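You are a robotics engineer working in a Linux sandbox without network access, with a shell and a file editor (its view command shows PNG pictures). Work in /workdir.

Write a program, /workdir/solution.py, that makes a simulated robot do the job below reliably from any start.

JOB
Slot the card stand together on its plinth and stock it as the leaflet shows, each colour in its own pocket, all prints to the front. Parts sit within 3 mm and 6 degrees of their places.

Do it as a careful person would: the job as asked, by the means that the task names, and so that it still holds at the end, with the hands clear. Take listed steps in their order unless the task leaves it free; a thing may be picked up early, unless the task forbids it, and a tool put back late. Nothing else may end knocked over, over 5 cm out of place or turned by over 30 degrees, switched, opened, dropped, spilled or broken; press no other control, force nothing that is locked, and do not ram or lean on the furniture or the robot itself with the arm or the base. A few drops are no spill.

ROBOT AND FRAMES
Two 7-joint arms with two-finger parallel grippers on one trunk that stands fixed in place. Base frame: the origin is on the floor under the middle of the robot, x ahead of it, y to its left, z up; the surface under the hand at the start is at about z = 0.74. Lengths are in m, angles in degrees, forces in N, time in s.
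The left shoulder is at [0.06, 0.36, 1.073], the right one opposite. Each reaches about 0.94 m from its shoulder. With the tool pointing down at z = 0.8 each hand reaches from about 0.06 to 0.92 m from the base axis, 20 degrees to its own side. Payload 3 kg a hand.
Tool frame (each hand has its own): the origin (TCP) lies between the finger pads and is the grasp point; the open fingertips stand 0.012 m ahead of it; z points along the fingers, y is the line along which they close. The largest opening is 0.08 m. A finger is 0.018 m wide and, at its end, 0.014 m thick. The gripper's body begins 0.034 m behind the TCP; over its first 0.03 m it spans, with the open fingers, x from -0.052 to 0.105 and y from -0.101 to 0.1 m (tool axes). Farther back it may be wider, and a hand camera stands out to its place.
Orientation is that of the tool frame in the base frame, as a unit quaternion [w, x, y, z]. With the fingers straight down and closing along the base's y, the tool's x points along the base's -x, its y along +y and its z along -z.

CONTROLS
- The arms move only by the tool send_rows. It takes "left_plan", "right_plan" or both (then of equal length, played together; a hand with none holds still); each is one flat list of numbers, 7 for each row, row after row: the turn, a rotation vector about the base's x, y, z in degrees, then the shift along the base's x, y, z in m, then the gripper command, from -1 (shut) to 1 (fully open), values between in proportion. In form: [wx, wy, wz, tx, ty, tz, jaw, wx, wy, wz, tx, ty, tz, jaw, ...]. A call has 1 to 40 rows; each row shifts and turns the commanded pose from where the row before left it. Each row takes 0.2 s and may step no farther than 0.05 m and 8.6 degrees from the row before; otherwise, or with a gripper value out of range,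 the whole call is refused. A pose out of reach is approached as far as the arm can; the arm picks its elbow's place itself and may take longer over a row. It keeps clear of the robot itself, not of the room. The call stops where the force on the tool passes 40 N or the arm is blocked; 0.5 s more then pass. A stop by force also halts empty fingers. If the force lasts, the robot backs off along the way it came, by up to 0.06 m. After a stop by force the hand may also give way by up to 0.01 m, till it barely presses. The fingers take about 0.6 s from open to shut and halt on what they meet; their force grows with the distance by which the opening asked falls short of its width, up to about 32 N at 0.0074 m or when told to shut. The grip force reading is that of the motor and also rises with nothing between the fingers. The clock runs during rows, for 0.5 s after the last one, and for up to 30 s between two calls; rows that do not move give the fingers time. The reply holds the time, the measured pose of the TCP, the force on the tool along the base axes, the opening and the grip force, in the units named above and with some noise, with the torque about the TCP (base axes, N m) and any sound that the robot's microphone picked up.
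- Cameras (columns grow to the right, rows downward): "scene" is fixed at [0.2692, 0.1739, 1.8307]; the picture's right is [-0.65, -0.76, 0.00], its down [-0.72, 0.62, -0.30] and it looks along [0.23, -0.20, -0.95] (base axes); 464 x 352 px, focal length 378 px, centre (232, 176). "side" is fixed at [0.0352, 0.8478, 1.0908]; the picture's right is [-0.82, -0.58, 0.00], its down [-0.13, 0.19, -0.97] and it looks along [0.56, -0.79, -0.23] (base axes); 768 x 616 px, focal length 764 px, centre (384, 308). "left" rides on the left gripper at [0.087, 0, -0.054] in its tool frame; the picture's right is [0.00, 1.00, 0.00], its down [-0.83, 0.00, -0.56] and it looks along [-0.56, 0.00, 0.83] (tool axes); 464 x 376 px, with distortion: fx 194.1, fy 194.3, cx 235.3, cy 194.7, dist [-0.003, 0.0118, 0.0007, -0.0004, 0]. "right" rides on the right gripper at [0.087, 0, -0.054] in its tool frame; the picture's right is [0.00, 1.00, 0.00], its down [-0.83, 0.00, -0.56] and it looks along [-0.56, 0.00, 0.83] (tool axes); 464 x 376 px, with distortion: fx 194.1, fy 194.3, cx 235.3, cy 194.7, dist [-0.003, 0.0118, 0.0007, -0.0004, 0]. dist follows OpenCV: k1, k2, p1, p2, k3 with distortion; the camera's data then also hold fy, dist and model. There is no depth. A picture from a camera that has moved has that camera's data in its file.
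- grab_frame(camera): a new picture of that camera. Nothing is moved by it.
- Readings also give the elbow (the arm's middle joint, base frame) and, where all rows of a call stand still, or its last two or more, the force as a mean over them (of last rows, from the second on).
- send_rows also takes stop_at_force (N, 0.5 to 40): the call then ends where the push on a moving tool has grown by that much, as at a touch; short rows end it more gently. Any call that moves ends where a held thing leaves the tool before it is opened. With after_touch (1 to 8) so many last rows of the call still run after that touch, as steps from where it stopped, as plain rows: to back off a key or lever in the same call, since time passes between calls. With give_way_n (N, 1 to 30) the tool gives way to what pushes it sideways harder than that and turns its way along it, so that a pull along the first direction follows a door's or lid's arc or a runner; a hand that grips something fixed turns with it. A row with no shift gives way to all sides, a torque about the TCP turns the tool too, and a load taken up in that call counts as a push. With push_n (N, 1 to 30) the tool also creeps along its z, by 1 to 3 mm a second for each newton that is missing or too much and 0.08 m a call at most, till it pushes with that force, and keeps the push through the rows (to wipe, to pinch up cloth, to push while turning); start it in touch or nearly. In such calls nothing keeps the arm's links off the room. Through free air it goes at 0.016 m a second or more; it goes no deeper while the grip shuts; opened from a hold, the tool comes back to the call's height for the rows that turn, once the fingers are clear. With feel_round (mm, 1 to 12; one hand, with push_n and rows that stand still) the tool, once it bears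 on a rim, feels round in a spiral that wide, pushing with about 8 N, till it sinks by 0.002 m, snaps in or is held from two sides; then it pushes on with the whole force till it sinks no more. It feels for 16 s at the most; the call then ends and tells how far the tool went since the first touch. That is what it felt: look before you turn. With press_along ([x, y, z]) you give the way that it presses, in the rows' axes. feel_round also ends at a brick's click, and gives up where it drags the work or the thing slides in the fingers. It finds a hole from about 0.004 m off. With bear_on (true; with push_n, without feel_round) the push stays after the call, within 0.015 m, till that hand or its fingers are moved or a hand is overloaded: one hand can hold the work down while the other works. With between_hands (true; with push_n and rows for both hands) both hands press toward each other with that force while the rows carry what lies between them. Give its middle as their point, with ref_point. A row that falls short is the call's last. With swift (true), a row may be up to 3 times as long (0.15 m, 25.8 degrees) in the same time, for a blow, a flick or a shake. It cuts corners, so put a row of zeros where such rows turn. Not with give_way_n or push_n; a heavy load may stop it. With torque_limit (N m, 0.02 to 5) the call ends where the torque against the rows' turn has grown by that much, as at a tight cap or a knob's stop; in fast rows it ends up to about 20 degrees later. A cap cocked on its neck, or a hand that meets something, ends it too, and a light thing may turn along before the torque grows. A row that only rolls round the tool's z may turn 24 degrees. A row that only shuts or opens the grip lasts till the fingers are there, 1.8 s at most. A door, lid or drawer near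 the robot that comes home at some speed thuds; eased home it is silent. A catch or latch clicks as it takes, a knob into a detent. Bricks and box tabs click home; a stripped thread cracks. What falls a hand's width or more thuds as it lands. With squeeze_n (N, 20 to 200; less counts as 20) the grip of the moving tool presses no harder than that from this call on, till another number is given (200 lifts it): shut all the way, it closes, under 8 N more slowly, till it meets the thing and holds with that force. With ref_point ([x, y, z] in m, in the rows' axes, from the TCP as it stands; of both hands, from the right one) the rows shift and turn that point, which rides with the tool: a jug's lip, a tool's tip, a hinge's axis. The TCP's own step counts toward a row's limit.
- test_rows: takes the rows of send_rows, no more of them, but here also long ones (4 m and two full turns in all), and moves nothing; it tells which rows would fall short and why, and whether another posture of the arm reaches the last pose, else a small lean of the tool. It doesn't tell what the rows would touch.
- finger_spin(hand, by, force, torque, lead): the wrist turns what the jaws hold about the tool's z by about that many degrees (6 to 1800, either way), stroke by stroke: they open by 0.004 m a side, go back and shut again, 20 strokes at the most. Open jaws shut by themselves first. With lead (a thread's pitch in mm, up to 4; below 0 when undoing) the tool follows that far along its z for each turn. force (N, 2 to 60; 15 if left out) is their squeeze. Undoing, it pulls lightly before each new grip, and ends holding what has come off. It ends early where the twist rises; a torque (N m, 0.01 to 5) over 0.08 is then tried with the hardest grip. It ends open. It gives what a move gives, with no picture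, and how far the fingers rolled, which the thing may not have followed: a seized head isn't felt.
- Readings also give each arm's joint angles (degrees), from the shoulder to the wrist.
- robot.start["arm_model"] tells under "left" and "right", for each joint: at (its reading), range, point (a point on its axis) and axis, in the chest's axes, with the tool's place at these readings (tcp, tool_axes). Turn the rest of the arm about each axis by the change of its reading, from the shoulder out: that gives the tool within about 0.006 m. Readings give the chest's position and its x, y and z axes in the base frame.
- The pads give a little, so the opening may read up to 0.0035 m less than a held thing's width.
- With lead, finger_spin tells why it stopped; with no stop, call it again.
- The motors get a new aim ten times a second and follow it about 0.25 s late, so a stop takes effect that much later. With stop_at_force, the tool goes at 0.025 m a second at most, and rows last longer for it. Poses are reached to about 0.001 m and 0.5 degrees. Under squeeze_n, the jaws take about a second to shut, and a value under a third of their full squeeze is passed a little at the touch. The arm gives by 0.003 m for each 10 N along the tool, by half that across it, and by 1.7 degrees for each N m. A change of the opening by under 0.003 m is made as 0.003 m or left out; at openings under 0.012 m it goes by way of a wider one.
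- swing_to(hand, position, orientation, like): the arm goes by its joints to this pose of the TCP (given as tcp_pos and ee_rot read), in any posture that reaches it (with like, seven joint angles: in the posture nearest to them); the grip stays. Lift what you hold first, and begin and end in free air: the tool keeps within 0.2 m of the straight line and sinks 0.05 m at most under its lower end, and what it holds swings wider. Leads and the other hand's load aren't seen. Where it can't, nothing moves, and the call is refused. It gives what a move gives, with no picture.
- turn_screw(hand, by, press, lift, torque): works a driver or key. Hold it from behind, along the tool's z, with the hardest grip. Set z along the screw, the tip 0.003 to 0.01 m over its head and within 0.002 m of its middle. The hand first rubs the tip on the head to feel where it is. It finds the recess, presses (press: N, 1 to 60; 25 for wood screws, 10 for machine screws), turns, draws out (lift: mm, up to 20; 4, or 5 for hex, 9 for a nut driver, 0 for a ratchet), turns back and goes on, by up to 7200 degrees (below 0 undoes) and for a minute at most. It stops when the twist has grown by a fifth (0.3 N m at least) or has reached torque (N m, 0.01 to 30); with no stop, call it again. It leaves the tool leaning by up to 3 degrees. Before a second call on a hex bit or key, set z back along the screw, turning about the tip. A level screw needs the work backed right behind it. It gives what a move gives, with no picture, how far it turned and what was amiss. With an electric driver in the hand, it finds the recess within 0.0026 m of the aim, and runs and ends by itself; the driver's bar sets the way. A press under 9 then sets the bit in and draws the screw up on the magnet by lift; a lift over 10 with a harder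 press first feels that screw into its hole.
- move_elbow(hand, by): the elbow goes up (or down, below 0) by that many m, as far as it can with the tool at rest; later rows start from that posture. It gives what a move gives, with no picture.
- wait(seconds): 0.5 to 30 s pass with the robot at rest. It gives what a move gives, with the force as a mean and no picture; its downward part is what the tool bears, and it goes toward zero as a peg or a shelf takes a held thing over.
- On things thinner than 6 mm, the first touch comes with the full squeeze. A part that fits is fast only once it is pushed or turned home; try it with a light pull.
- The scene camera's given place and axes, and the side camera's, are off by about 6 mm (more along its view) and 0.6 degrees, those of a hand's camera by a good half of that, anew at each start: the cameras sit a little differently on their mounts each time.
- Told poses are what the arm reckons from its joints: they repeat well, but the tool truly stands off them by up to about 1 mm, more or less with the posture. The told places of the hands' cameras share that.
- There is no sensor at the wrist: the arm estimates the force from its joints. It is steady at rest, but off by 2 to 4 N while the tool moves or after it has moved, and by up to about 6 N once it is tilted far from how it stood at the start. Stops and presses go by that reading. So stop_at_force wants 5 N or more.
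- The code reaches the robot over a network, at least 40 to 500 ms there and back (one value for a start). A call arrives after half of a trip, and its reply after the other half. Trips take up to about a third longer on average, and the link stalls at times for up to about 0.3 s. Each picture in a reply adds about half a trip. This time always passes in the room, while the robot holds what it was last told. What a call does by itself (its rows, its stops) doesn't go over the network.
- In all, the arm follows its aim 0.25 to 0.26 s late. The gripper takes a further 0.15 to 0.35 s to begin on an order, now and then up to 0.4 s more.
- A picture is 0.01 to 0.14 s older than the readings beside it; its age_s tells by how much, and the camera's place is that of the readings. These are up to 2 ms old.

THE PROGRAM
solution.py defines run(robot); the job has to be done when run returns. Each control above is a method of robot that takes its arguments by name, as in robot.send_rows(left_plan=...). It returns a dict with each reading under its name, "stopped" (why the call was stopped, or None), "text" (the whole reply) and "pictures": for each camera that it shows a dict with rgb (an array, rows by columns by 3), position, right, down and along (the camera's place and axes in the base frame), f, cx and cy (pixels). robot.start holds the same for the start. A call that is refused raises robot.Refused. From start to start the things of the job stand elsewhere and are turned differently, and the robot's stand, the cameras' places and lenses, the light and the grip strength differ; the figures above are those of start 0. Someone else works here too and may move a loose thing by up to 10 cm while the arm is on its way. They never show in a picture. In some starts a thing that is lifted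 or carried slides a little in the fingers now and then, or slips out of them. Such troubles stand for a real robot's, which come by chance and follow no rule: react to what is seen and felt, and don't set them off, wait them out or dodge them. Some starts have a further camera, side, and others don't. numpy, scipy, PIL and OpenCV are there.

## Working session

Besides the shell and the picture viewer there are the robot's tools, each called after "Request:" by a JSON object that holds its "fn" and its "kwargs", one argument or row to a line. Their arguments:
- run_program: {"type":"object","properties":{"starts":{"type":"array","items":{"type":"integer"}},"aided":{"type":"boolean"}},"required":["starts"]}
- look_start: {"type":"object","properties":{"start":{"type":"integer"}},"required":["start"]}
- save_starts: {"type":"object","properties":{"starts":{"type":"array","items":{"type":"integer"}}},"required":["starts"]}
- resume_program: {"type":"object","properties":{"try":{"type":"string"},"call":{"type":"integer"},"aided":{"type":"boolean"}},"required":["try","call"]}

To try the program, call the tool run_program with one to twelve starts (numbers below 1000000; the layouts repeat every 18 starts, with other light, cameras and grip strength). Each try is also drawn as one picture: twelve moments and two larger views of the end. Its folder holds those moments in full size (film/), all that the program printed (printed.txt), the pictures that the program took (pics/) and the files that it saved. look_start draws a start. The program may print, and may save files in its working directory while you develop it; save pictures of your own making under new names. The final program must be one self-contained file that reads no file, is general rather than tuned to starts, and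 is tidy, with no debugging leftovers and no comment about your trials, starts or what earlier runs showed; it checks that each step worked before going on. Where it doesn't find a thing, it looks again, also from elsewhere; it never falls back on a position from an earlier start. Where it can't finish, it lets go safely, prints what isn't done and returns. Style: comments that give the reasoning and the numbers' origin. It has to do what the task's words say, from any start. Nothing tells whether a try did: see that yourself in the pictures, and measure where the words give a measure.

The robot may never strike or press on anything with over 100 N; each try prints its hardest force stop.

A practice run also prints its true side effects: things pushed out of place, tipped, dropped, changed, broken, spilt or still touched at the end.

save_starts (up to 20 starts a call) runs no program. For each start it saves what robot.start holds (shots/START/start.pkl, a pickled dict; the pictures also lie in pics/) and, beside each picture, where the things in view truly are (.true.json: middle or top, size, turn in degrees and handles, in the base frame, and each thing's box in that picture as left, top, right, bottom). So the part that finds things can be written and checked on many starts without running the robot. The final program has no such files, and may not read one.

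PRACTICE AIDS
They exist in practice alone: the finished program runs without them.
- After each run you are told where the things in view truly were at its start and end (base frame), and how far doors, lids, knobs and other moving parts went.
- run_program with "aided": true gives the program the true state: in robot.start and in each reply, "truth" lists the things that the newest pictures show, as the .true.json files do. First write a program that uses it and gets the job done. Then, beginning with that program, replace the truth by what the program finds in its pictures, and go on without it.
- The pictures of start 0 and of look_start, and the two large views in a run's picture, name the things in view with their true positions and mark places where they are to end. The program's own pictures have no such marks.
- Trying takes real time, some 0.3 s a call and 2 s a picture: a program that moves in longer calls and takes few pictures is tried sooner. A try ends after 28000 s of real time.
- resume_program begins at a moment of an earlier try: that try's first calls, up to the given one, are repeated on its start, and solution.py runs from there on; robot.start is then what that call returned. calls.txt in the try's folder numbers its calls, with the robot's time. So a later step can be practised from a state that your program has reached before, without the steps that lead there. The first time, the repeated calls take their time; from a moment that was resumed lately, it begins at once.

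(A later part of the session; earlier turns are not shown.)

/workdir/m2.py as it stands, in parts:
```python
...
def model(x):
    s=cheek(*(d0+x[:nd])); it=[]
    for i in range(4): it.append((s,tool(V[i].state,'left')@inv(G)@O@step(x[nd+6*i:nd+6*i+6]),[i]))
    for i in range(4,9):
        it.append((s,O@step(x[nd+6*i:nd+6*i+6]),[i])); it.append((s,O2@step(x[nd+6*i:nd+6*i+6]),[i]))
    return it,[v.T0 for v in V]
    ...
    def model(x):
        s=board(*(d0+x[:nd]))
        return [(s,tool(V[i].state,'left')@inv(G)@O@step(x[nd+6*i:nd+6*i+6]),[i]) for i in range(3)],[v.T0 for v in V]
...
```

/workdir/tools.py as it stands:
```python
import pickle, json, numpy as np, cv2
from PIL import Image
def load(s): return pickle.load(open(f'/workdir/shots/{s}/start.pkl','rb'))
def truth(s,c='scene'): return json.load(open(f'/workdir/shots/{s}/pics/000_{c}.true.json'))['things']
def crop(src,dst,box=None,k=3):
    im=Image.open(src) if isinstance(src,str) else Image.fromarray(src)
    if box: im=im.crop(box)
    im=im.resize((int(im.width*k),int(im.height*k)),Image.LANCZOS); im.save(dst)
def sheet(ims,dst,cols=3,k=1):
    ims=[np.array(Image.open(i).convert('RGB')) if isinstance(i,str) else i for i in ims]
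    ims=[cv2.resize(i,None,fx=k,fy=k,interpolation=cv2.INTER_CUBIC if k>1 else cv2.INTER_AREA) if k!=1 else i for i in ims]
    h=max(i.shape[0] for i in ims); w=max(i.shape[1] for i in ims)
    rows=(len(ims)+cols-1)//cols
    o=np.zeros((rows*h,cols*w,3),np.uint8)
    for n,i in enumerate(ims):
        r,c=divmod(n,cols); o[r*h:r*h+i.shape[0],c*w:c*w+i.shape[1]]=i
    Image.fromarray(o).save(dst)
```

View /workdir/v/a.png

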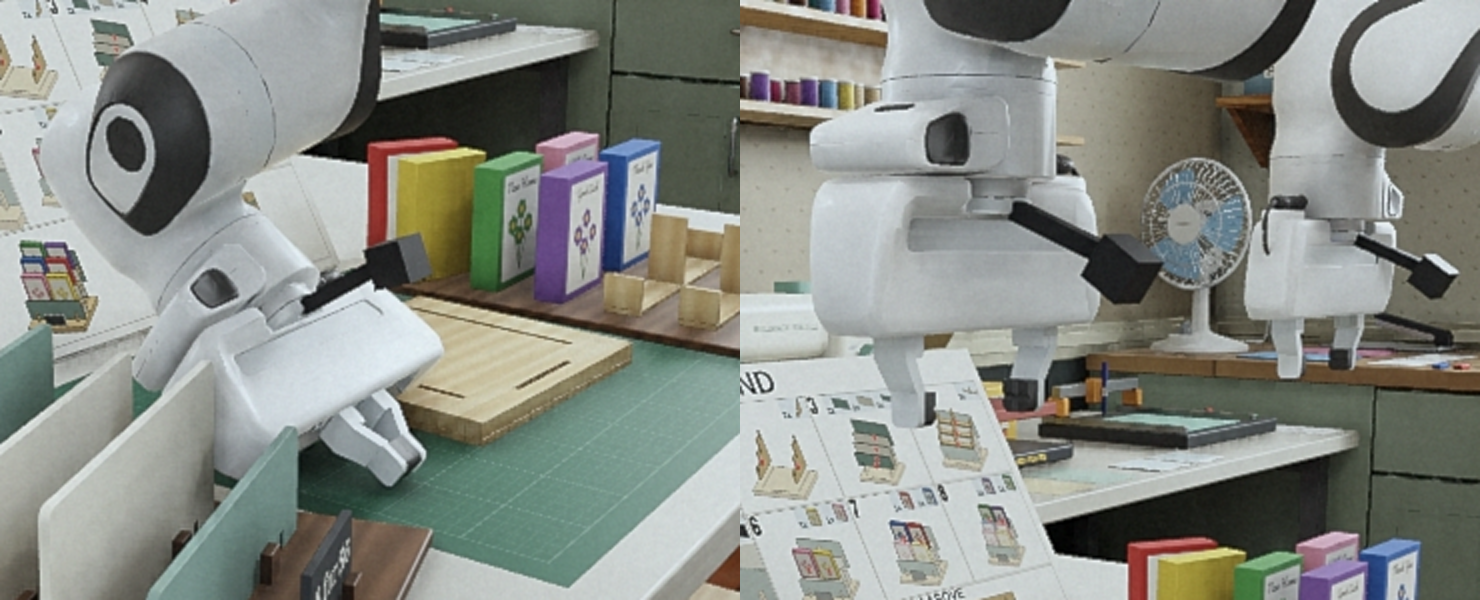

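```bash
cd /workdir; mkdir -p src
cat > src/a_head.py <<'E'
"""Slots the card stand together on its plinth and stocks it as its leaflet shows."""
import cv2
import numpy as np
from scipy.spatial.transform import Rotation

MM = 0.001
DEG = np.pi / 180
TABLE = 0.74  # height of the table top, from the task
HANDS = ("left", "right")


# ---------------------------------------------------------------- poses (4 x 4 matrices)

def pose(place=(0, 0, 0), axes=None):
    out = np.eye(4)
    out[:3, 3] = place
    if axes is not None:
        out[:3, :3] = axes
    return out


def shift(x=0.0, y=0.0, z=0.0):
    """A shift, in mm."""
    return pose(np.array([x, y, z]) * MM)


def turn(axis, degrees):
    return pose(axes=Rotation.from_euler(axis, degrees, degrees=True).as_matrix())


def inv(T):
    return np.linalg.inv(T)


def put(T, points):
    return np.asarray(points) @ T[:3, :3].T + T[:3, 3]


def from_twist(v):
    """The pose of a shift (m) and a rotation vector (rad); also for a stack of them."""
    v = np.asarray(v, float)
    out = np.zeros(v.shape[:-1] + (4, 4))
    out[..., :3, :3] = Rotation.from_rotvec(v[..., 3:]).as_matrix()
    out[..., :3, 3] = v[..., :3]
    out[..., 3, 3] = 1
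    return out


def to_twist(T):
    return np.r_[T[:3, 3], Rotation.from_matrix(T[:3, :3]).as_rotvec()]


def apart(A, B):
    """Distance (mm) and angle (degrees) between two poses."""
    v = to_twist(inv(A) @ B)
    return np.linalg.norm(v[:3]) / MM, np.linalg.norm(v[3:]) / DEG


def between(A, B, share):
    return A @ from_twist(to_twist(inv(A) @ B) * share)


def heading(T):
    """Direction of the x axis, seen from above, in degrees."""
    return np.arctan2(T[1, 0], T[0, 0]) / DEG


def raised(T, mm):
    return shift(z=mm) @ T


def boxes_mm(rows):
    """Boxes as (n, axis, low/high) in m, from rows [x0, x1, y0, y1, z0, z1] in mm."""
    return np.array(rows, float).reshape(-1, 3, 2) * MM


E
cat > src/b_parts.py <<'E'
# ---------------------------------------------------------------- the parts
# Sizes are in mm, measured in close-ups of the hand cameras. In a part's own frame x points
# to the right, y to the rear and z up, as it is to stand in the finished stand.

class Shape:
    """A solid of boxes less cut-outs. `edges` holds, for each sharp edge, its two ends and
    the outward normals of the two faces that meet there."""

    def __init__(self, solid, cut=()):
        solid, cut = boxes_mm(solid), boxes_mm(cut)
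        lines = [np.unique(np.round(np.r_[solid[:, a].ravel(), cut[:, a].ravel()], 8))
                 for a in range(3)]
        middles = np.stack(np.meshgrid(*[(g[1:] + g[:-1]) / 2 for g in lines], indexing="ij"), -1)

        def inside(boxes):
            m = middles[..., None, :]
            return ((m > boxes[:, :, 0]) & (m < boxes[:, :, 1])).all(-1).any(-1)

        full = inside(solid) & ~inside(cut)
        self.hull = solid
        self.boxes = self._merge(full, lines)
        self.edges = self._sharp_edges(full, lines)
        self.low, self.high = solid[:, :, 0].min(0), solid[:, :, 1].max(0)
        self.middle = (self.low + self.high) / 2
        self.corners = self.edges[:, :2].reshape(-1, 3)

    @staticmethod
    def _merge(full, lines):
        boxes, left = [], full.copy()
        for first in np.argwhere(full):
            if left[tuple(first)]:
                end = first + 1
                for a in range(3):
                    while end[a] < full.shape[a]:
                        end[a] += 1
                        if not full[tuple(map(slice, first, end))].all():
                            end[a] -= 1
                            break
                left[tuple(map(slice, first, end))] = False
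                boxes.append([[lines[a][first[a]], lines[a][end[a]]] for a in range(3)])
        return np.array(boxes)

    @staticmethod
    def _sharp_edges(full, lines):
        # A grid line is an edge where one or three of the four cells round it are solid.
        padded, edges = np.pad(full, 1), []
        for a in range(3):
            b, c = (a + 1) % 3, (a + 2) % 3
            cells = padded.transpose(a, b, c)
            for j, k in np.ndindex(len(lines[b]), len(lines[c])):
                last = None
                for i in range(len(lines[a]) - 1):
                    four, normals = cells[i + 1, j:j + 2, k:k + 2], None
                    if four.sum() in (1, 3):
                        convex = four.sum() == 1
                        normals = tuple((2 * np.argwhere(four == convex)[0] - 1) * (1 - 2 * convex))
                        if normals == last:
                            edges[-1][1, a] = lines[a][i + 1]
                        else:
                            edge = np.zeros((4, 3))
                            edge[:2, a] = lines[a][i:i + 2]
                            edge[:2, b], edge[:2, c] = lines[b][j], lines[c][k]
                            edge[2, b], edge[3, c] = normals
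                            edges.append(edge)
                    last = normals
        return np.array(edges)


CHEEK_X, CHEEK_Y = 70, 11  # middle of a long slot in the plinth
SIGN_Y = -74               # middle of the short slot
SLOT_DEPTH = 12
NOTCH_Y = (-54, -18, 18, 54)              # a cheek's notches, front to rear
NOTCH_FLOOR = (23.4, 23.4, 53.4, 83.4)
STEP_TOP = (37.4, 37.4, 67.4, 97.4, 109.2)  # front post, three steps, rear post
BOARD_HEIGHT = (58, 88, 88, 99.3)
BOARD_NOTCH = 10


def board_shape(height):
    shape = Shape([[-98, 98, -2.5, 2.5, 0, height]],
                  [[x - 2.8, x + 2.8, -2.5, 2.5, 0, BOARD_NOTCH] for x in (-CHEEK_X, CHEEK_X)])
    # The top corners are rounded over 6 mm, so no edge runs into them.
    ends = shape.edges[:, :2]
    corner = (abs(ends[..., 0]) > 97 * MM) & (ends[..., 2] > (height - 1) * MM)
    along = np.sign(ends[:, ::-1] - ends)
    ends += along * corner[..., None] * 6 * MM
    shape.edges = shape.edges[~(corner.all(1) & (along[:, 0, 1] != 0))]
    return shape


PLINTH = Shape([[-100, 100, -89, 89, -16, 0]],
               [[x - 2.75, x + 2.75, CHEEK_Y - 68.3, CHEEK_Y + 68.3, -SLOT_DEPTH, 0]
                for x in (-CHEEK_X, CHEEK_X)]
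               + [[-35.3, 35.3, SIGN_Y - 2.75, SIGN_Y + 2.75, -SLOT_DEPTH, 0]])
CHEEK = Shape([[-2.5, 2.5, a, b, 0, top]
               for a, b, top in zip((-68,) + NOTCH_Y, NOTCH_Y + (68,), STEP_TOP)],
              [[-2.5, 2.5, y - 2.78, y + 2.78, floor, 110] for y, floor in zip(NOTCH_Y, NOTCH_FLOOR)])
BOARDS = [board_shape(height) for height in BOARD_HEIGHT]
SIGN = Shape([[-35, 35, -2.5, 2.5, 0, 44]])
SHELF = Shape([[-90.5, 90.5, -14.7, 14.7, 0, 5], [-2.5, 2.5, -14.7, 14.7, 0, 60],
               [-90.5, -85.5, -14.7, 14.7, 0, 30], [85.5, 90.5, -14.7, 14.7, 0, 30]])
PACK = Shape([[-38, 38, -12, 12, -50, 50]])  # the print is on the face y = -12


E
cat > src/c_body.py <<'E'
# ---------------------------------------------------------------- the robot's body

DOWN = turn("y", 180)  # fingers down, camera toward the robot
# The hand camera in the tool frame, from the task.
CAMERA = pose([0.087, 0, -0.054], np.c_[[0, 1, 0], [-0.8278, 0, -0.5611], [-0.5611, 0, 0.8278]])
# The gripper in the tool frame: spans from the task, split into the palm with its chamfer,
# the flange, the camera and the camera's rod.
PALM = boxes_mm([[-44, 26, -101, 101, -46, -34], [-52, 32, -101, 101, -112, -42],
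                 [-65, 65, -70, 70, -160, -112], [72, 106, -20, 20, -86, -41],
                 [30, 75, -9, 9, -112, -64]])


def finger_boxes(gap):
    """Both fingers at an opening in mm: 18 x 14 mm at the tip, 26 mm thick at the root."""
    g = gap / 2
    one = [[-9, 9, g, g + 14, -8, 12], [-10, 10, g, g + 21, -18, -8], [-11, 11, g + 1, g + 27, -40, -18]]
    return boxes_mm(one + [[a, b, -d, -c, e, f] for a, b, c, d, e, f in one])


class Solids:
    """Oriented boxes in the base frame: middles, axes (columns) and half sizes."""

    def __init__(self, bodies):
        self.middle = np.concatenate([put(T, B.mean(2)) for B, T in bodies])
        self.axes = np.concatenate([np.tile(T[:3, :3], (len(B), 1, 1)) for B, T in bodies])
        self.half = np.concatenate([(B[:, :, 1] - B[:, :, 0]) / 2 for B, _ in bodies])

    def to_points(self, points):
        """Distance from points (..., 3) to each box."""
        local = np.einsum("...mi,mij->...mj", points[..., None, :] - self.middle, self.axes)
        return np.linalg.norm(np.maximum(abs(local) - self.half, 0), axis=-1)

    def clearance(self, boxes, poses, far=0.04):
        """For each pose, how far `boxes` stay from these (separating axes; `far` at most)."""
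        poses = np.asarray(poses).reshape(-1, 4, 4)
        middles = np.einsum("nij,bj->nbi", poses[:, :3, :3], boxes.mean(2)) + poses[:, None, :3, 3]
        half = (boxes[:, :, 1] - boxes[:, :, 0]) / 2
        n, b, m = np.nonzero(self.to_points(middles) - np.linalg.norm(half, axis=1)[:, None] < far)
        own, other = poses[n, :3, :3].transpose(0, 2, 1), self.axes[m].transpose(0, 2, 1)
        crossed = np.cross(own[:, :, None], other[:, None]).reshape(-1, 9, 3)
        length = np.linalg.norm(crossed, axis=2, keepdims=True)
        lines = np.concatenate([own, other, np.where(length > 1e-4, crossed / (length + 1e-12), own[:, :1])], 1)
        gap = (abs(lines @ (middles[n, b] - self.middle[m])[..., None])
               - abs(lines @ poses[n, :3, :3]) @ half[b, :, None]
               - abs(lines @ self.axes[m]) @ self.half[m, :, None])
        out = np.full(len(poses), far)
        np.minimum.at(out, n, gap.max((1, 2)))
        return out

    def hide(self, points, eye):
        """Which of the points a box hides from the eye."""
        start = np.einsum("nmi,mij->nmj", points[:, None] - self.middle, self.axes)
        ray = np.einsum("mi,mij->mj", eye - self.middle, self.axes) - start
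        ray[abs(ray) < 1e-9] = 1e-9
        a, b = (-self.half - start) / ray, (self.half - start) / ray
        enter, leave = np.minimum(a, b).max(2), np.maximum(a, b).min(2)
        return ((enter < leave) & (leave > 0) & (enter < 1)).any(1)


class Kinematics:
    """One arm after robot.start["arm_model"], for stacks of postures (joint angles in rad)."""

    # Balls that cover the links, as (from joint, to joint, share of the way, radius).
    BALLS = ([(1, 2, s, 0.075) for s in (0.5, 0.75, 1)] + [(3, 3, 0, 0.085)]
             + [(3, 5, s, 0.08) for s in (0.25, 0.45, 0.65, 0.85)] + [(5, 5, 0, 0.08)])

    def __init__(self, model, chest):
        self.at = np.array(model["at"]) * DEG
        self.low, self.high = np.array(model["range"]).T * DEG
        self.points = put(chest, model["point"])
        axes = np.array(model["axis"]) @ chest[:3, :3].T
        self.axes = axes / np.linalg.norm(axes, axis=1, keepdims=True)
        self.home = chest @ pose(model["tcp"], Rotation.from_matrix(np.array(model["tool_axes"]).T).as_matrix())
        self.cross = np.cross(np.eye(3)[None], self.axes[:, None])
        self.side = np.sign(self.points[0, 1])  # 1 for the left arm, -1 for the right

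    def chain(self, q):
        """Tool poses, and each joint's point and axis."""
        q = np.atleast_2d(q) - self.at
        R, p = np.tile(np.eye(3), (len(q), 1, 1)), np.zeros((len(q), 3))
        points, axes = [], []
        for j, K in enumerate(self.cross):
            points.append(R @ self.points[j] + p)
            axes.append(R @ self.axes[j])
            angle = q[:, j, None, None]
            R = R @ (np.eye(3) + np.sin(angle) * K + (1 - np.cos(angle)) * (K @ K))
            p = points[-1] - R @ self.points[j]
        tool = np.tile(np.eye(4), (len(q), 1, 1))
        tool[:, :3, :3], tool[:, :3, 3] = R @ self.home[:3, :3], R @ self.home[:3, 3] + p
        return tool, np.stack(points, 1), np.stack(axes, 1)

    def balls(self, q):
        """Middles (n, balls, 3) and radii of the links, from the upper arm to the flange."""
        tool, points, _ = self.chain(q)
        middles = [points[:, a] + (points[:, b] - points[:, a]) * s for a, b, s, _ in self.BALLS]
        middles += [tool[:, :3, 3] - tool[:, :3, 2] * back for back in (0.17, 0.225)]
        return np.stack(middles, 1), np.array([ball[3] for ball in self.BALLS] + [0.06, 0.065])

    def solve(self, poses, seed=None):
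        """Postures for tool poses, and the room (degrees) each leaves to its joint limits,
        which is below 0 where the pose is out of reach. Without a seed the elbow is up."""
        poses = np.asarray(poses).reshape(-1, 4, 4)
        if seed is None:
            q = np.tile(np.array([0, 15, 0, 120, 0, 45, 0]) * DEG, (len(poses), 1))
            wrist = poses[:, :3, 3] - 0.15 * poses[:, :3, 2] - self.points[0]
            q[:, 0] = -self.side * np.arctan2(wrist[:, 1], wrist[:, 0])
            twist = self.chain(q)[0][:, :3, :3].transpose(0, 2, 1) @ poses[:, :3, :3]
            roll = -self.side * np.arctan2(twist[:, 1, 0] - twist[:, 0, 1], twist[:, 0, 0] + twist[:, 1, 1])
            centre = (self.low[6] + self.high[6]) / 2
            q[:, 6] = (roll - centre + np.pi) % (2 * np.pi) + centre - np.pi
        else:
            q = np.broadcast_to(seed, (len(poses), 7)).copy()
        for step in range(24):
            tool, points, axes = self.chain(q)
            error = np.c_[poses[:, :3, 3] - tool[:, :3, 3], 0.3 * Rotation.from_matrix(
                poses[:, :3, :3] @ tool[:, :3, :3].transpose(0, 2, 1)).as_rotvec()]
            J = np.concatenate([np.cross(axes, tool[:, None, :3, 3] - points), 0.3 * axes], 2)
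            back = J @ np.linalg.inv(J.transpose(0, 2, 1) @ J + 2e-4 * np.eye(6))
            # The spare freedom keeps the elbow up and the joints 25 degrees off their limits.
            wish = np.maximum(self.low + 25 * DEG - q, 0) + np.minimum(self.high - 25 * DEG - q, 0)
            wish[:, 2] -= 0.25 * q[:, 2]
            wish *= step < 18 and seed is None
            move = (back @ (error - np.einsum("nj,njk->nk", wish, J))[..., None])[..., 0] + wish
            move *= np.minimum(1, 0.4 / (abs(move).max(1, keepdims=True) + 1e-9))
            q = np.clip(q + move, self.low, self.high)
        room = np.minimum(q - self.low, self.high - q)
        room[:, 3] = np.minimum(room[:, 3], q[:, 3] - 30 * DEG)  # at 27 degrees the arm is stretched
        return q, np.where(np.linalg.norm(error, axis=1) < MM, room.min(1) / DEG, -1)


E
cat > src/f_arm.py <<'E'
# ---------------------------------------------------------------- moving one arm

class Trouble(Exception):
    """A step did not work out; the text says how."""


class Arm:
    """Keeps the commanded pose of one hand, since rows are steps from that pose."""

    def __init__(self, robot, name, readings):
        self.robot, self.name, self.readings = robot, name, readings
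        chest = pose(readings["chest position"], np.array(readings["chest axes"]).T)
        self.model = Kinematics(robot.start["arm_model"][name], chest)
        self.aim = self.tool
        self.opening = self.gap  # asked, in mm
        self.load = None         # the thing in the fingers

    @property
    def tool(self):
        w, x, y, z = self.readings[self.name + "_ee_rot"]
        return pose(self.readings[self.name + "_tcp_pos"], Rotation.from_quat([x, y, z, w]).as_matrix())

    @property
    def joints(self):
        return np.array(self.readings[self.name + "_joint angles"]) * DEG

    @property
    def gap(self):
        return self.readings[self.name + "_finger_gap"] / MM

    @property
    def force(self):
        return np.array(self.readings[self.name + "_ft_force"])

    def rows(self, poses, **options):
        """One row for each pose. Returns why the arm stopped early, or None."""
        for first in range(0, len(poses), 40):
            plan, passed = [], [self.aim]
            for T in poses[first:first + 40]:
                # The robot rounds rows to four decimals; the aim follows the rounded steps.
                spin = Rotation.from_matrix(T[:3, :3] @ self.aim[:3, :3].T).as_rotvec(degrees=True).round(4)
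                step = (T[:3, 3] - self.aim[:3, 3]).round(4)
                self.aim = pose(self.aim[:3, 3] + step,
                                Rotation.from_rotvec(spin, degrees=True).as_matrix() @ self.aim[:3, :3])
                passed.append(self.aim)
                plan += [*spin, *step, min(self.opening / 40 - 1, 1)]
            reply = self.robot.send_rows(**{self.name + "_plan": [float(v) for v in plan]}, **options)
            self.readings.update(reply)
            why = reply["stopped"] or next((str(v) for k, v in reply.items() if "out of reach" in k), None)
            if why:
                self.aim = self._aim_after_stop(passed, why)
                return why
        return None

    def _aim_after_stop(self, passed, why):
        """After a touch the aim lies on the rows' line, after other stops at the tool."""
        if "row's line" not in why:
            return self.tool
        line = [between(A, B, s) for A, B in zip(passed, passed[1:]) for s in np.linspace(0, 1, 21)]
        return min(line, key=lambda T: np.hypot(*apart(T, self.tool)))

    def line(self, *goals, step=30, **options):
        """Straight through the goals, at `step` mm and at most 8 degrees a row."""
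        poses, here = [], self.aim
        for goal in goals:
            mm, degrees = apart(here, goal)
            count = int(max(mm / step, degrees / min(8, step))) + 1
            poses += [between(here, goal, (i + 1) / count) for i in range(count)]
            here = goal
        return self.rows(poses, **options)

    def jaws(self, opening, **options):
        self.opening = opening
        self.rows([self.aim], **options)

    def swing(self, goal, posture):
        """By the joints to a pose. Returns why that failed, or None."""
        x, y, z, w = Rotation.from_matrix(goal[:3, :3]).as_quat()
        try:
            reply = self.robot.swing_to(hand=self.name, position=goal[:3, 3].tolist(),
                                        orientation=[float(v) for v in (w, x, y, z)],
                                        like=(posture / DEG).tolist())
        except self.robot.Refused as refusal:
            return str(refusal)
        self.readings.update(reply)
        self.aim = goal if not reply["stopped"] and max(apart(goal, self.tool)) < 3 else self.tool
        return reply["stopped"]


E
cat > build.py <<'E'
import sys,glob
src=''.join(open(f).read() for f in sorted(glob.glob('/workdir/src/[a-z]_*.py'))).rstrip()+'\n'
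open('/workdir/lib.py','w').write(src)
if len(sys.argv)>1: src+='\n\n'+open(sys.argv[1]).read()
open('/workdir/solution.py','w').write(src)
E
cat > x_collect.py <<'E'
import pickle,time
def eye(cam,yaw,tilt):
    R=turn('z',yaw)@turn('y',tilt)@DOWN
    return pose(np.array(cam)-R[:3,:3]@CAMERA[:3,3])@R
def eye_at(at,yaw,tilt,d):
    R=turn('z',yaw)@turn('y',tilt)@DOWN; C=R@CAMERA
    v=C[:3,2]-0.22*C[:3,1]; v/=np.linalg.norm(v)
    return eye(np.array(at)-v*d,yaw,tilt)
def run(robot):
    rd=dict(robot.start); A={h:Arm(robot,h,rd) for h in HANDS}; log=[]
    P=[t for t in robot.start['truth'] if 'plinth' in t['name']][0]; at=np.array(P['centre'])+[0,0,.008]
    def go(h,T,shot=True):
        a=A[h]; q,room=a.model.solve(T); t0=rd['time_s']; t=time.time()
        why=a.swing(T,q[0])
        print(h,np.round(q[0]/DEG),round(room[0]),'dq',round(abs(a.joints-q[0]).max()/DEG,1),np.round(apart(T,a.tool),2),round(rd['time_s']-t0,1),round(time.time()-t,1),why)
        if shot:
            p=robot.grab_frame(camera=h)['pictures'][h]
            log.append((h,p,{k:v for k,v in rd.items() if k not in('truth','pictures','text','arm_model')}))
    for h in HANDS: A[h].line(pose(np.r_[A[h].aim[:2,3],1.1])@DOWN)
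    go('left',pose([0.3,0.55,1.1])@DOWN,False)
    for c,yaw,t in [((0.36,-0.36,1.16),0,8),((0.62,-0.48,1.16),0,15),((0.66,-0.2,1.16),0,15),((0.5,-0.02,1.15),0,0),((0.33,-0.1,1.15),0,5)]: go('right',eye(c,yaw,t))
    for yaw,t,d in [(0,0,.23),(0,25,.23),(75,10,.24),(-40,10,.25)]: go('right',eye_at(at,yaw,t,d))
    go('right',eye((0.5,-0.2,1.15),0,0),False)
    go('right',pose([0.3,-0.55,1.1])@DOWN,False)
    for c,yaw,t in [((0.34,0.36,1.16),0,8),((0.62,0.42,1.16),0,15),((0.5,0.12,1.15),0,0)]: go('left',eye(c,yaw,t))
    for yaw,t,d in [(0,0,.23),(0,25,.23),(-90,10,.24),(-45,0,.24)]: go('left',eye_at(at,yaw,t,d))
    pickle.dump((log,robot.start['truth'],robot.start['arm_model']),open('log.pkl','wb'))
E
python3 build.py x_collect.py; cat > t.py <<'E'
from lib import *
from tools import *
import time
np.set_printoptions(precision=2,suppress=True,linewidth=170)
s=load(0); rd=dict(s)
class R: start=s
for h in HANDS:
    a=Arm(R,h,rd); print(apart(a.model.chain(a.joints)[0][0],a.tool))
    for yaw in (0,-72,108,-160,160):
        t=time.time(); q,room=a.model.solve(pose([0.55,0.37*a.model.side,0.92])@turn('z',yaw)@DOWN); print(yaw,q/DEG,room,time.time()-t)
a=Arm(R,'left',rd); print(a.model.chain(np.array([80.5, 51.0, -52.9, 140.0, 2.6, -32.7, 51.6])*DEG)[0])
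E
python3 t.py
```

```text
(np.float64(0.575468660015953), np.float64(0.06645949597995014))
0 [[ -1.16   3.93   0.   138.82   0.    37.25  -1.17]] [35.18] 0.00594639778137207
-72 [[ -1.17   3.94   0.   138.81   0.    37.26 -73.17]] [35.19] 0.005673885345458984
108 [[  2.67   3.95  -3.8  138.81   0.44  37.26 106.53]] [12.47] 0.005519866943359375
-160 [[  -1.16    3.95    0.    138.8     0.     37.26 -161.17]] [35.2] 0.005456686019897461
160 [[  -6.29    3.96    5.1   138.8    -0.58   37.26 -200.75]] [8.25] 0.0057964324951171875
(np.float64(0.7110078225216611), np.float64(0.1461032941544628))
0 [[ -1.18   3.93  -0.   138.82  -0.01  37.25  -1.17]] [35.18] 0.0059833526611328125
-72 [[ -1.18   3.92  -0.   138.82  -0.01  37.24  70.83]] [35.18] 0.005648136138916016
108 [[  -1.17    3.92   -0.    138.82   -0.01   37.24 -109.16]] [35.18] 0.0054187774658203125
-160 [[  -6.29    3.94    5.08  138.83   -0.58   37.24 -200.75]] [8.25] 0.00551605224609375
160 [[  -1.17    3.92   -0.    138.83   -0.01   37.24 -161.17]] [35.17] 0.0054700374603271484
[[[-0.62 -0.01  0.78  0.6 ]
  [-0.    1.    0.01  0.14]
  [-0.78  0.   -0.62  0.85]
  [ 0.    0.    0.    1.  ]]]
```

```bash
cd /workdir && ls -la . src && cat build.py && cat src/a_head.py src/b_parts.py
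```

```text
.:
total 41448
drwxr-xr-x  9 agent agent     4096 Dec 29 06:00 .
drwxr-xr-x 22 root  root      4096 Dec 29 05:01 ..
drwxr-xr-x  2 agent agent     4096 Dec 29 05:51 __pycache__
-rw-r--r--  1 agent agent      252 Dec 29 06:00 build.py
-rw-r--r--  1 agent agent      268 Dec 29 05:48 cal0.pkl
-rw-r--r--  1 agent agent      276 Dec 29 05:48 cal1.pkl
-rw-r--r--  1 agent agent     6202 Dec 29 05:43 core0.py
-rw-r--r--  1 agent agent     1653 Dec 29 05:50 dev.py
-rw-r--r--  1 agent agent    18148 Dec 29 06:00 lib.py
-rw-r--r--  1 agent agent 11387406 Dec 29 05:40 log0.pkl
-rw-r--r--  1 agent agent 30919625 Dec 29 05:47 log1.pkl
-rw-r--r--  1 agent agent     1160 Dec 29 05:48 m1.py
-rw-r--r--  1 agent agent     2698 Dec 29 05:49 m2.py
-rw-r--r--  1 agent agent     2122 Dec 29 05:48 meas.py
drwxr-xr-x  2 agent agent     4096 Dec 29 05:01 pics
drwxr-xr-x  7 agent agent     4096 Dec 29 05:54 runs
drwxr-xr-x 20 agent agent     4096 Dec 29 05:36 shots
-rw-r--r--  1 agent agent    19911 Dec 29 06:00 solution.py
drwxr-xr-x  2 agent agent     4096 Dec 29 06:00 src
drwxr-xr-x  3 agent agent     4096 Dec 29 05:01 start0
-rw-r--r--  1 agent agent      514 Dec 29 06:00 t.py
-rw-r--r--  1 agent agent      975 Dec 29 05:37 tools.py
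drwxr-xr-x  2 agent agent     4096 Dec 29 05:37 v
-rw-r--r--  1 agent agent     1761 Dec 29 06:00 x_collect.py

src:
total 32
drwxr-xr-x 2 agent agent 4096 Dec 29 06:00 .
drwxr-xr-x 9 agent agent 4096 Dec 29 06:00 ..
-rw-r--r-- 1 agent agent 1860 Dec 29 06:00 a_head.py
-rw-r--r-- 1 agent agent 4850 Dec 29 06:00 b_parts.py
-rw-r--r-- 1 agent agent 7475 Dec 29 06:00 c_body.py
-rw-r--r-- 1 agent agent 3965 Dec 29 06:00 f_arm.py
import sys,glob
src=''.join(open(f).read() for f in sorted(glob.glob('/workdir/src/[a-z]_*.py'))).rstrip()+'\n'
open('/workdir/lib.py','w').write(src)
if len(sys.argv)>1: src+='\n\n'+open(sys.argv[1]).read()
open('/workdir/solution.py','w').write(src)
"""Slots the card stand together on its plinth and stocks it as its leaflet shows."""
import cv2
import numpy as np
from scipy.spatial.transform import Rotation

MM = 0.001
DEG = np.pi / 180
TABLE = 0.74  # height of the table top, from the task
HANDS = ("left", "right")


# ---------------------------------------------------------------- poses (4 x 4 matrices)

def pose(place=(0, 0, 0), axes=None):
    out = np.eye(4)
    out[:3, 3] = place
    if axes is not None:
        out[:3, :3] = axes
    return out


def shift(x=0.0, y=0.0, z=0.0):
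    """A shift, in mm."""
    return pose(np.array([x, y, z]) * MM)


def turn(axis, degrees):
    return pose(axes=Rotation.from_euler(axis, degrees, degrees=True).as_matrix())


def inv(T):
    return np.linalg.inv(T)


def put(T, points):
    return np.asarray(points) @ T[:3, :3].T + T[:3, 3]


def from_twist(v):
    """The pose of a shift (m) and a rotation vector (rad); also for a stack of them."""
    v = np.asarray(v, float)
    out = np.zeros(v.shape[:-1] + (4, 4))
    out[..., :3, :3] = Rotation.from_rotvec(v[..., 3:]).as_matrix()
    out[..., :3, 3] = v[..., :3]
    out[..., 3, 3] = 1
    return out


def to_twist(T):
    return np.r_[T[:3, 3], Rotation.from_matrix(T[:3, :3]).as_rotvec()]


def apart(A, B):
    """Distance (mm) and angle (degrees) between two poses."""
    v = to_twist(inv(A) @ B)
    return np.linalg.norm(v[:3]) / MM, np.linalg.norm(v[3:]) / DEG


def between(A, B, share):
    return A @ from_twist(to_twist(inv(A) @ B) * share)


def heading(T):
    """Direction of the x axis, seen from above, in degrees."""
    return np.arctan2(T[1, 0], T[0, 0]) / DEG


def raised(T, mm):
    return shift(z=mm) @ T


def boxes_mm(rows):
    """Boxes as (n, axis, low/high) in m, from rows [x0, x1, y0, y1, z0, z1] in mm."""
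    return np.array(rows, float).reshape(-1, 3, 2) * MM


# ---------------------------------------------------------------- the parts
# Sizes are in mm, measured in close-ups of the hand cameras. In a part's own frame x points
# to the right, y to the rear and z up, as it is to stand in the finished stand.

class Shape:
    """A solid of boxes less cut-outs. `edges` holds, for each sharp edge, its two ends and
    the outward normals of the two faces that meet there."""

    def __init__(self, solid, cut=()):
        solid, cut = boxes_mm(solid), boxes_mm(cut)
        lines = [np.unique(np.round(np.r_[solid[:, a].ravel(), cut[:, a].ravel()], 8))
                 for a in range(3)]
        middles = np.stack(np.meshgrid(*[(g[1:] + g[:-1]) / 2 for g in lines], indexing="ij"), -1)

        def inside(boxes):
            m = middles[..., None, :]
            return ((m > boxes[:, :, 0]) & (m < boxes[:, :, 1])).all(-1).any(-1)

        full = inside(solid) & ~inside(cut)
        self.hull = solid
        self.boxes = self._merge(full, lines)
        self.edges = self._sharp_edges(full, lines)
        self.low, self.high = solid[:, :, 0].min(0), solid[:, :, 1].max(0)
        self.middle = (self.low + self.high) / 2
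        self.corners = self.edges[:, :2].reshape(-1, 3)

    @staticmethod
    def _merge(full, lines):
        boxes, left = [], full.copy()
        for first in np.argwhere(full):
            if left[tuple(first)]:
                end = first + 1
                for a in range(3):
                    while end[a] < full.shape[a]:
                        end[a] += 1
                        if not full[tuple(map(slice, first, end))].all():
                            end[a] -= 1
                            break
                left[tuple(map(slice, first, end))] = False
                boxes.append([[lines[a][first[a]], lines[a][end[a]]] for a in range(3)])
        return np.array(boxes)

    @staticmethod
    def _sharp_edges(full, lines):
        # A grid line is an edge where one or three of the four cells round it are solid.
        padded, edges = np.pad(full, 1), []
        for a in range(3):
            b, c = (a + 1) % 3, (a + 2) % 3
            cells = padded.transpose(a, b, c)
            for j, k in np.ndindex(len(lines[b]), len(lines[c])):
                last = None
                for i in range(len(lines[a]) - 1):
                    four, normals = cells[i + 1, j:j + 2, k:k + 2], None
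                    if four.sum() in (1, 3):
                        convex = four.sum() == 1
                        normals = tuple((2 * np.argwhere(four == convex)[0] - 1) * (1 - 2 * convex))
                        if normals == last:
                            edges[-1][1, a] = lines[a][i + 1]
                        else:
                            edge = np.zeros((4, 3))
                            edge[:2, a] = lines[a][i:i + 2]
                            edge[:2, b], edge[:2, c] = lines[b][j], lines[c][k]
                            edge[2, b], edge[3, c] = normals
                            edges.append(edge)
                    last = normals
        return np.array(edges)


CHEEK_X, CHEEK_Y = 70, 11  # middle of a long slot in the plinth
SIGN_Y = -74               # middle of the short slot
SLOT_DEPTH = 12
NOTCH_Y = (-54, -18, 18, 54)              # a cheek's notches, front to rear
NOTCH_FLOOR = (23.4, 23.4, 53.4, 83.4)
STEP_TOP = (37.4, 37.4, 67.4, 97.4, 109.2)  # front post, three steps, rear post
BOARD_HEIGHT = (58, 88, 88, 99.3)
BOARD_NOTCH = 10


def board_shape(height):
    shape = Shape([[-98, 98, -2.5, 2.5, 0, height]],
                  [[x - 2.8, x + 2.8, -2.5, 2.5, 0, BOARD_NOTCH] for x in (-CHEEK_X, CHEEK_X)])
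    # The top corners are rounded over 6 mm, so no edge runs into them.
    ends = shape.edges[:, :2]
    corner = (abs(ends[..., 0]) > 97 * MM) & (ends[..., 2] > (height - 1) * MM)
    along = np.sign(ends[:, ::-1] - ends)
    ends += along * corner[..., None] * 6 * MM
    shape.edges = shape.edges[~(corner.all(1) & (along[:, 0, 1] != 0))]
    return shape


PLINTH = Shape([[-100, 100, -89, 89, -16, 0]],
               [[x - 2.75, x + 2.75, CHEEK_Y - 68.3, CHEEK_Y + 68.3, -SLOT_DEPTH, 0]
                for x in (-CHEEK_X, CHEEK_X)]
               + [[-35.3, 35.3, SIGN_Y - 2.75, SIGN_Y + 2.75, -SLOT_DEPTH, 0]])
CHEEK = Shape([[-2.5, 2.5, a, b, 0, top]
               for a, b, top in zip((-68,) + NOTCH_Y, NOTCH_Y + (68,), STEP_TOP)],
              [[-2.5, 2.5, y - 2.78, y + 2.78, floor, 110] for y, floor in zip(NOTCH_Y, NOTCH_FLOOR)])
BOARDS = [board_shape(height) for height in BOARD_HEIGHT]
SIGN = Shape([[-35, 35, -2.5, 2.5, 0, 44]])
SHELF = Shape([[-90.5, 90.5, -14.7, 14.7, 0, 5], [-2.5, 2.5, -14.7, 14.7, 0, 60],
               [-90.5, -85.5, -14.7, 14.7, 0, 30], [85.5, 90.5, -14.7, 14.7, 0, 30]])
PACK = Shape([[-38, 38, -12, 12, -50, 50]])  # the print is on the face y = -12
```

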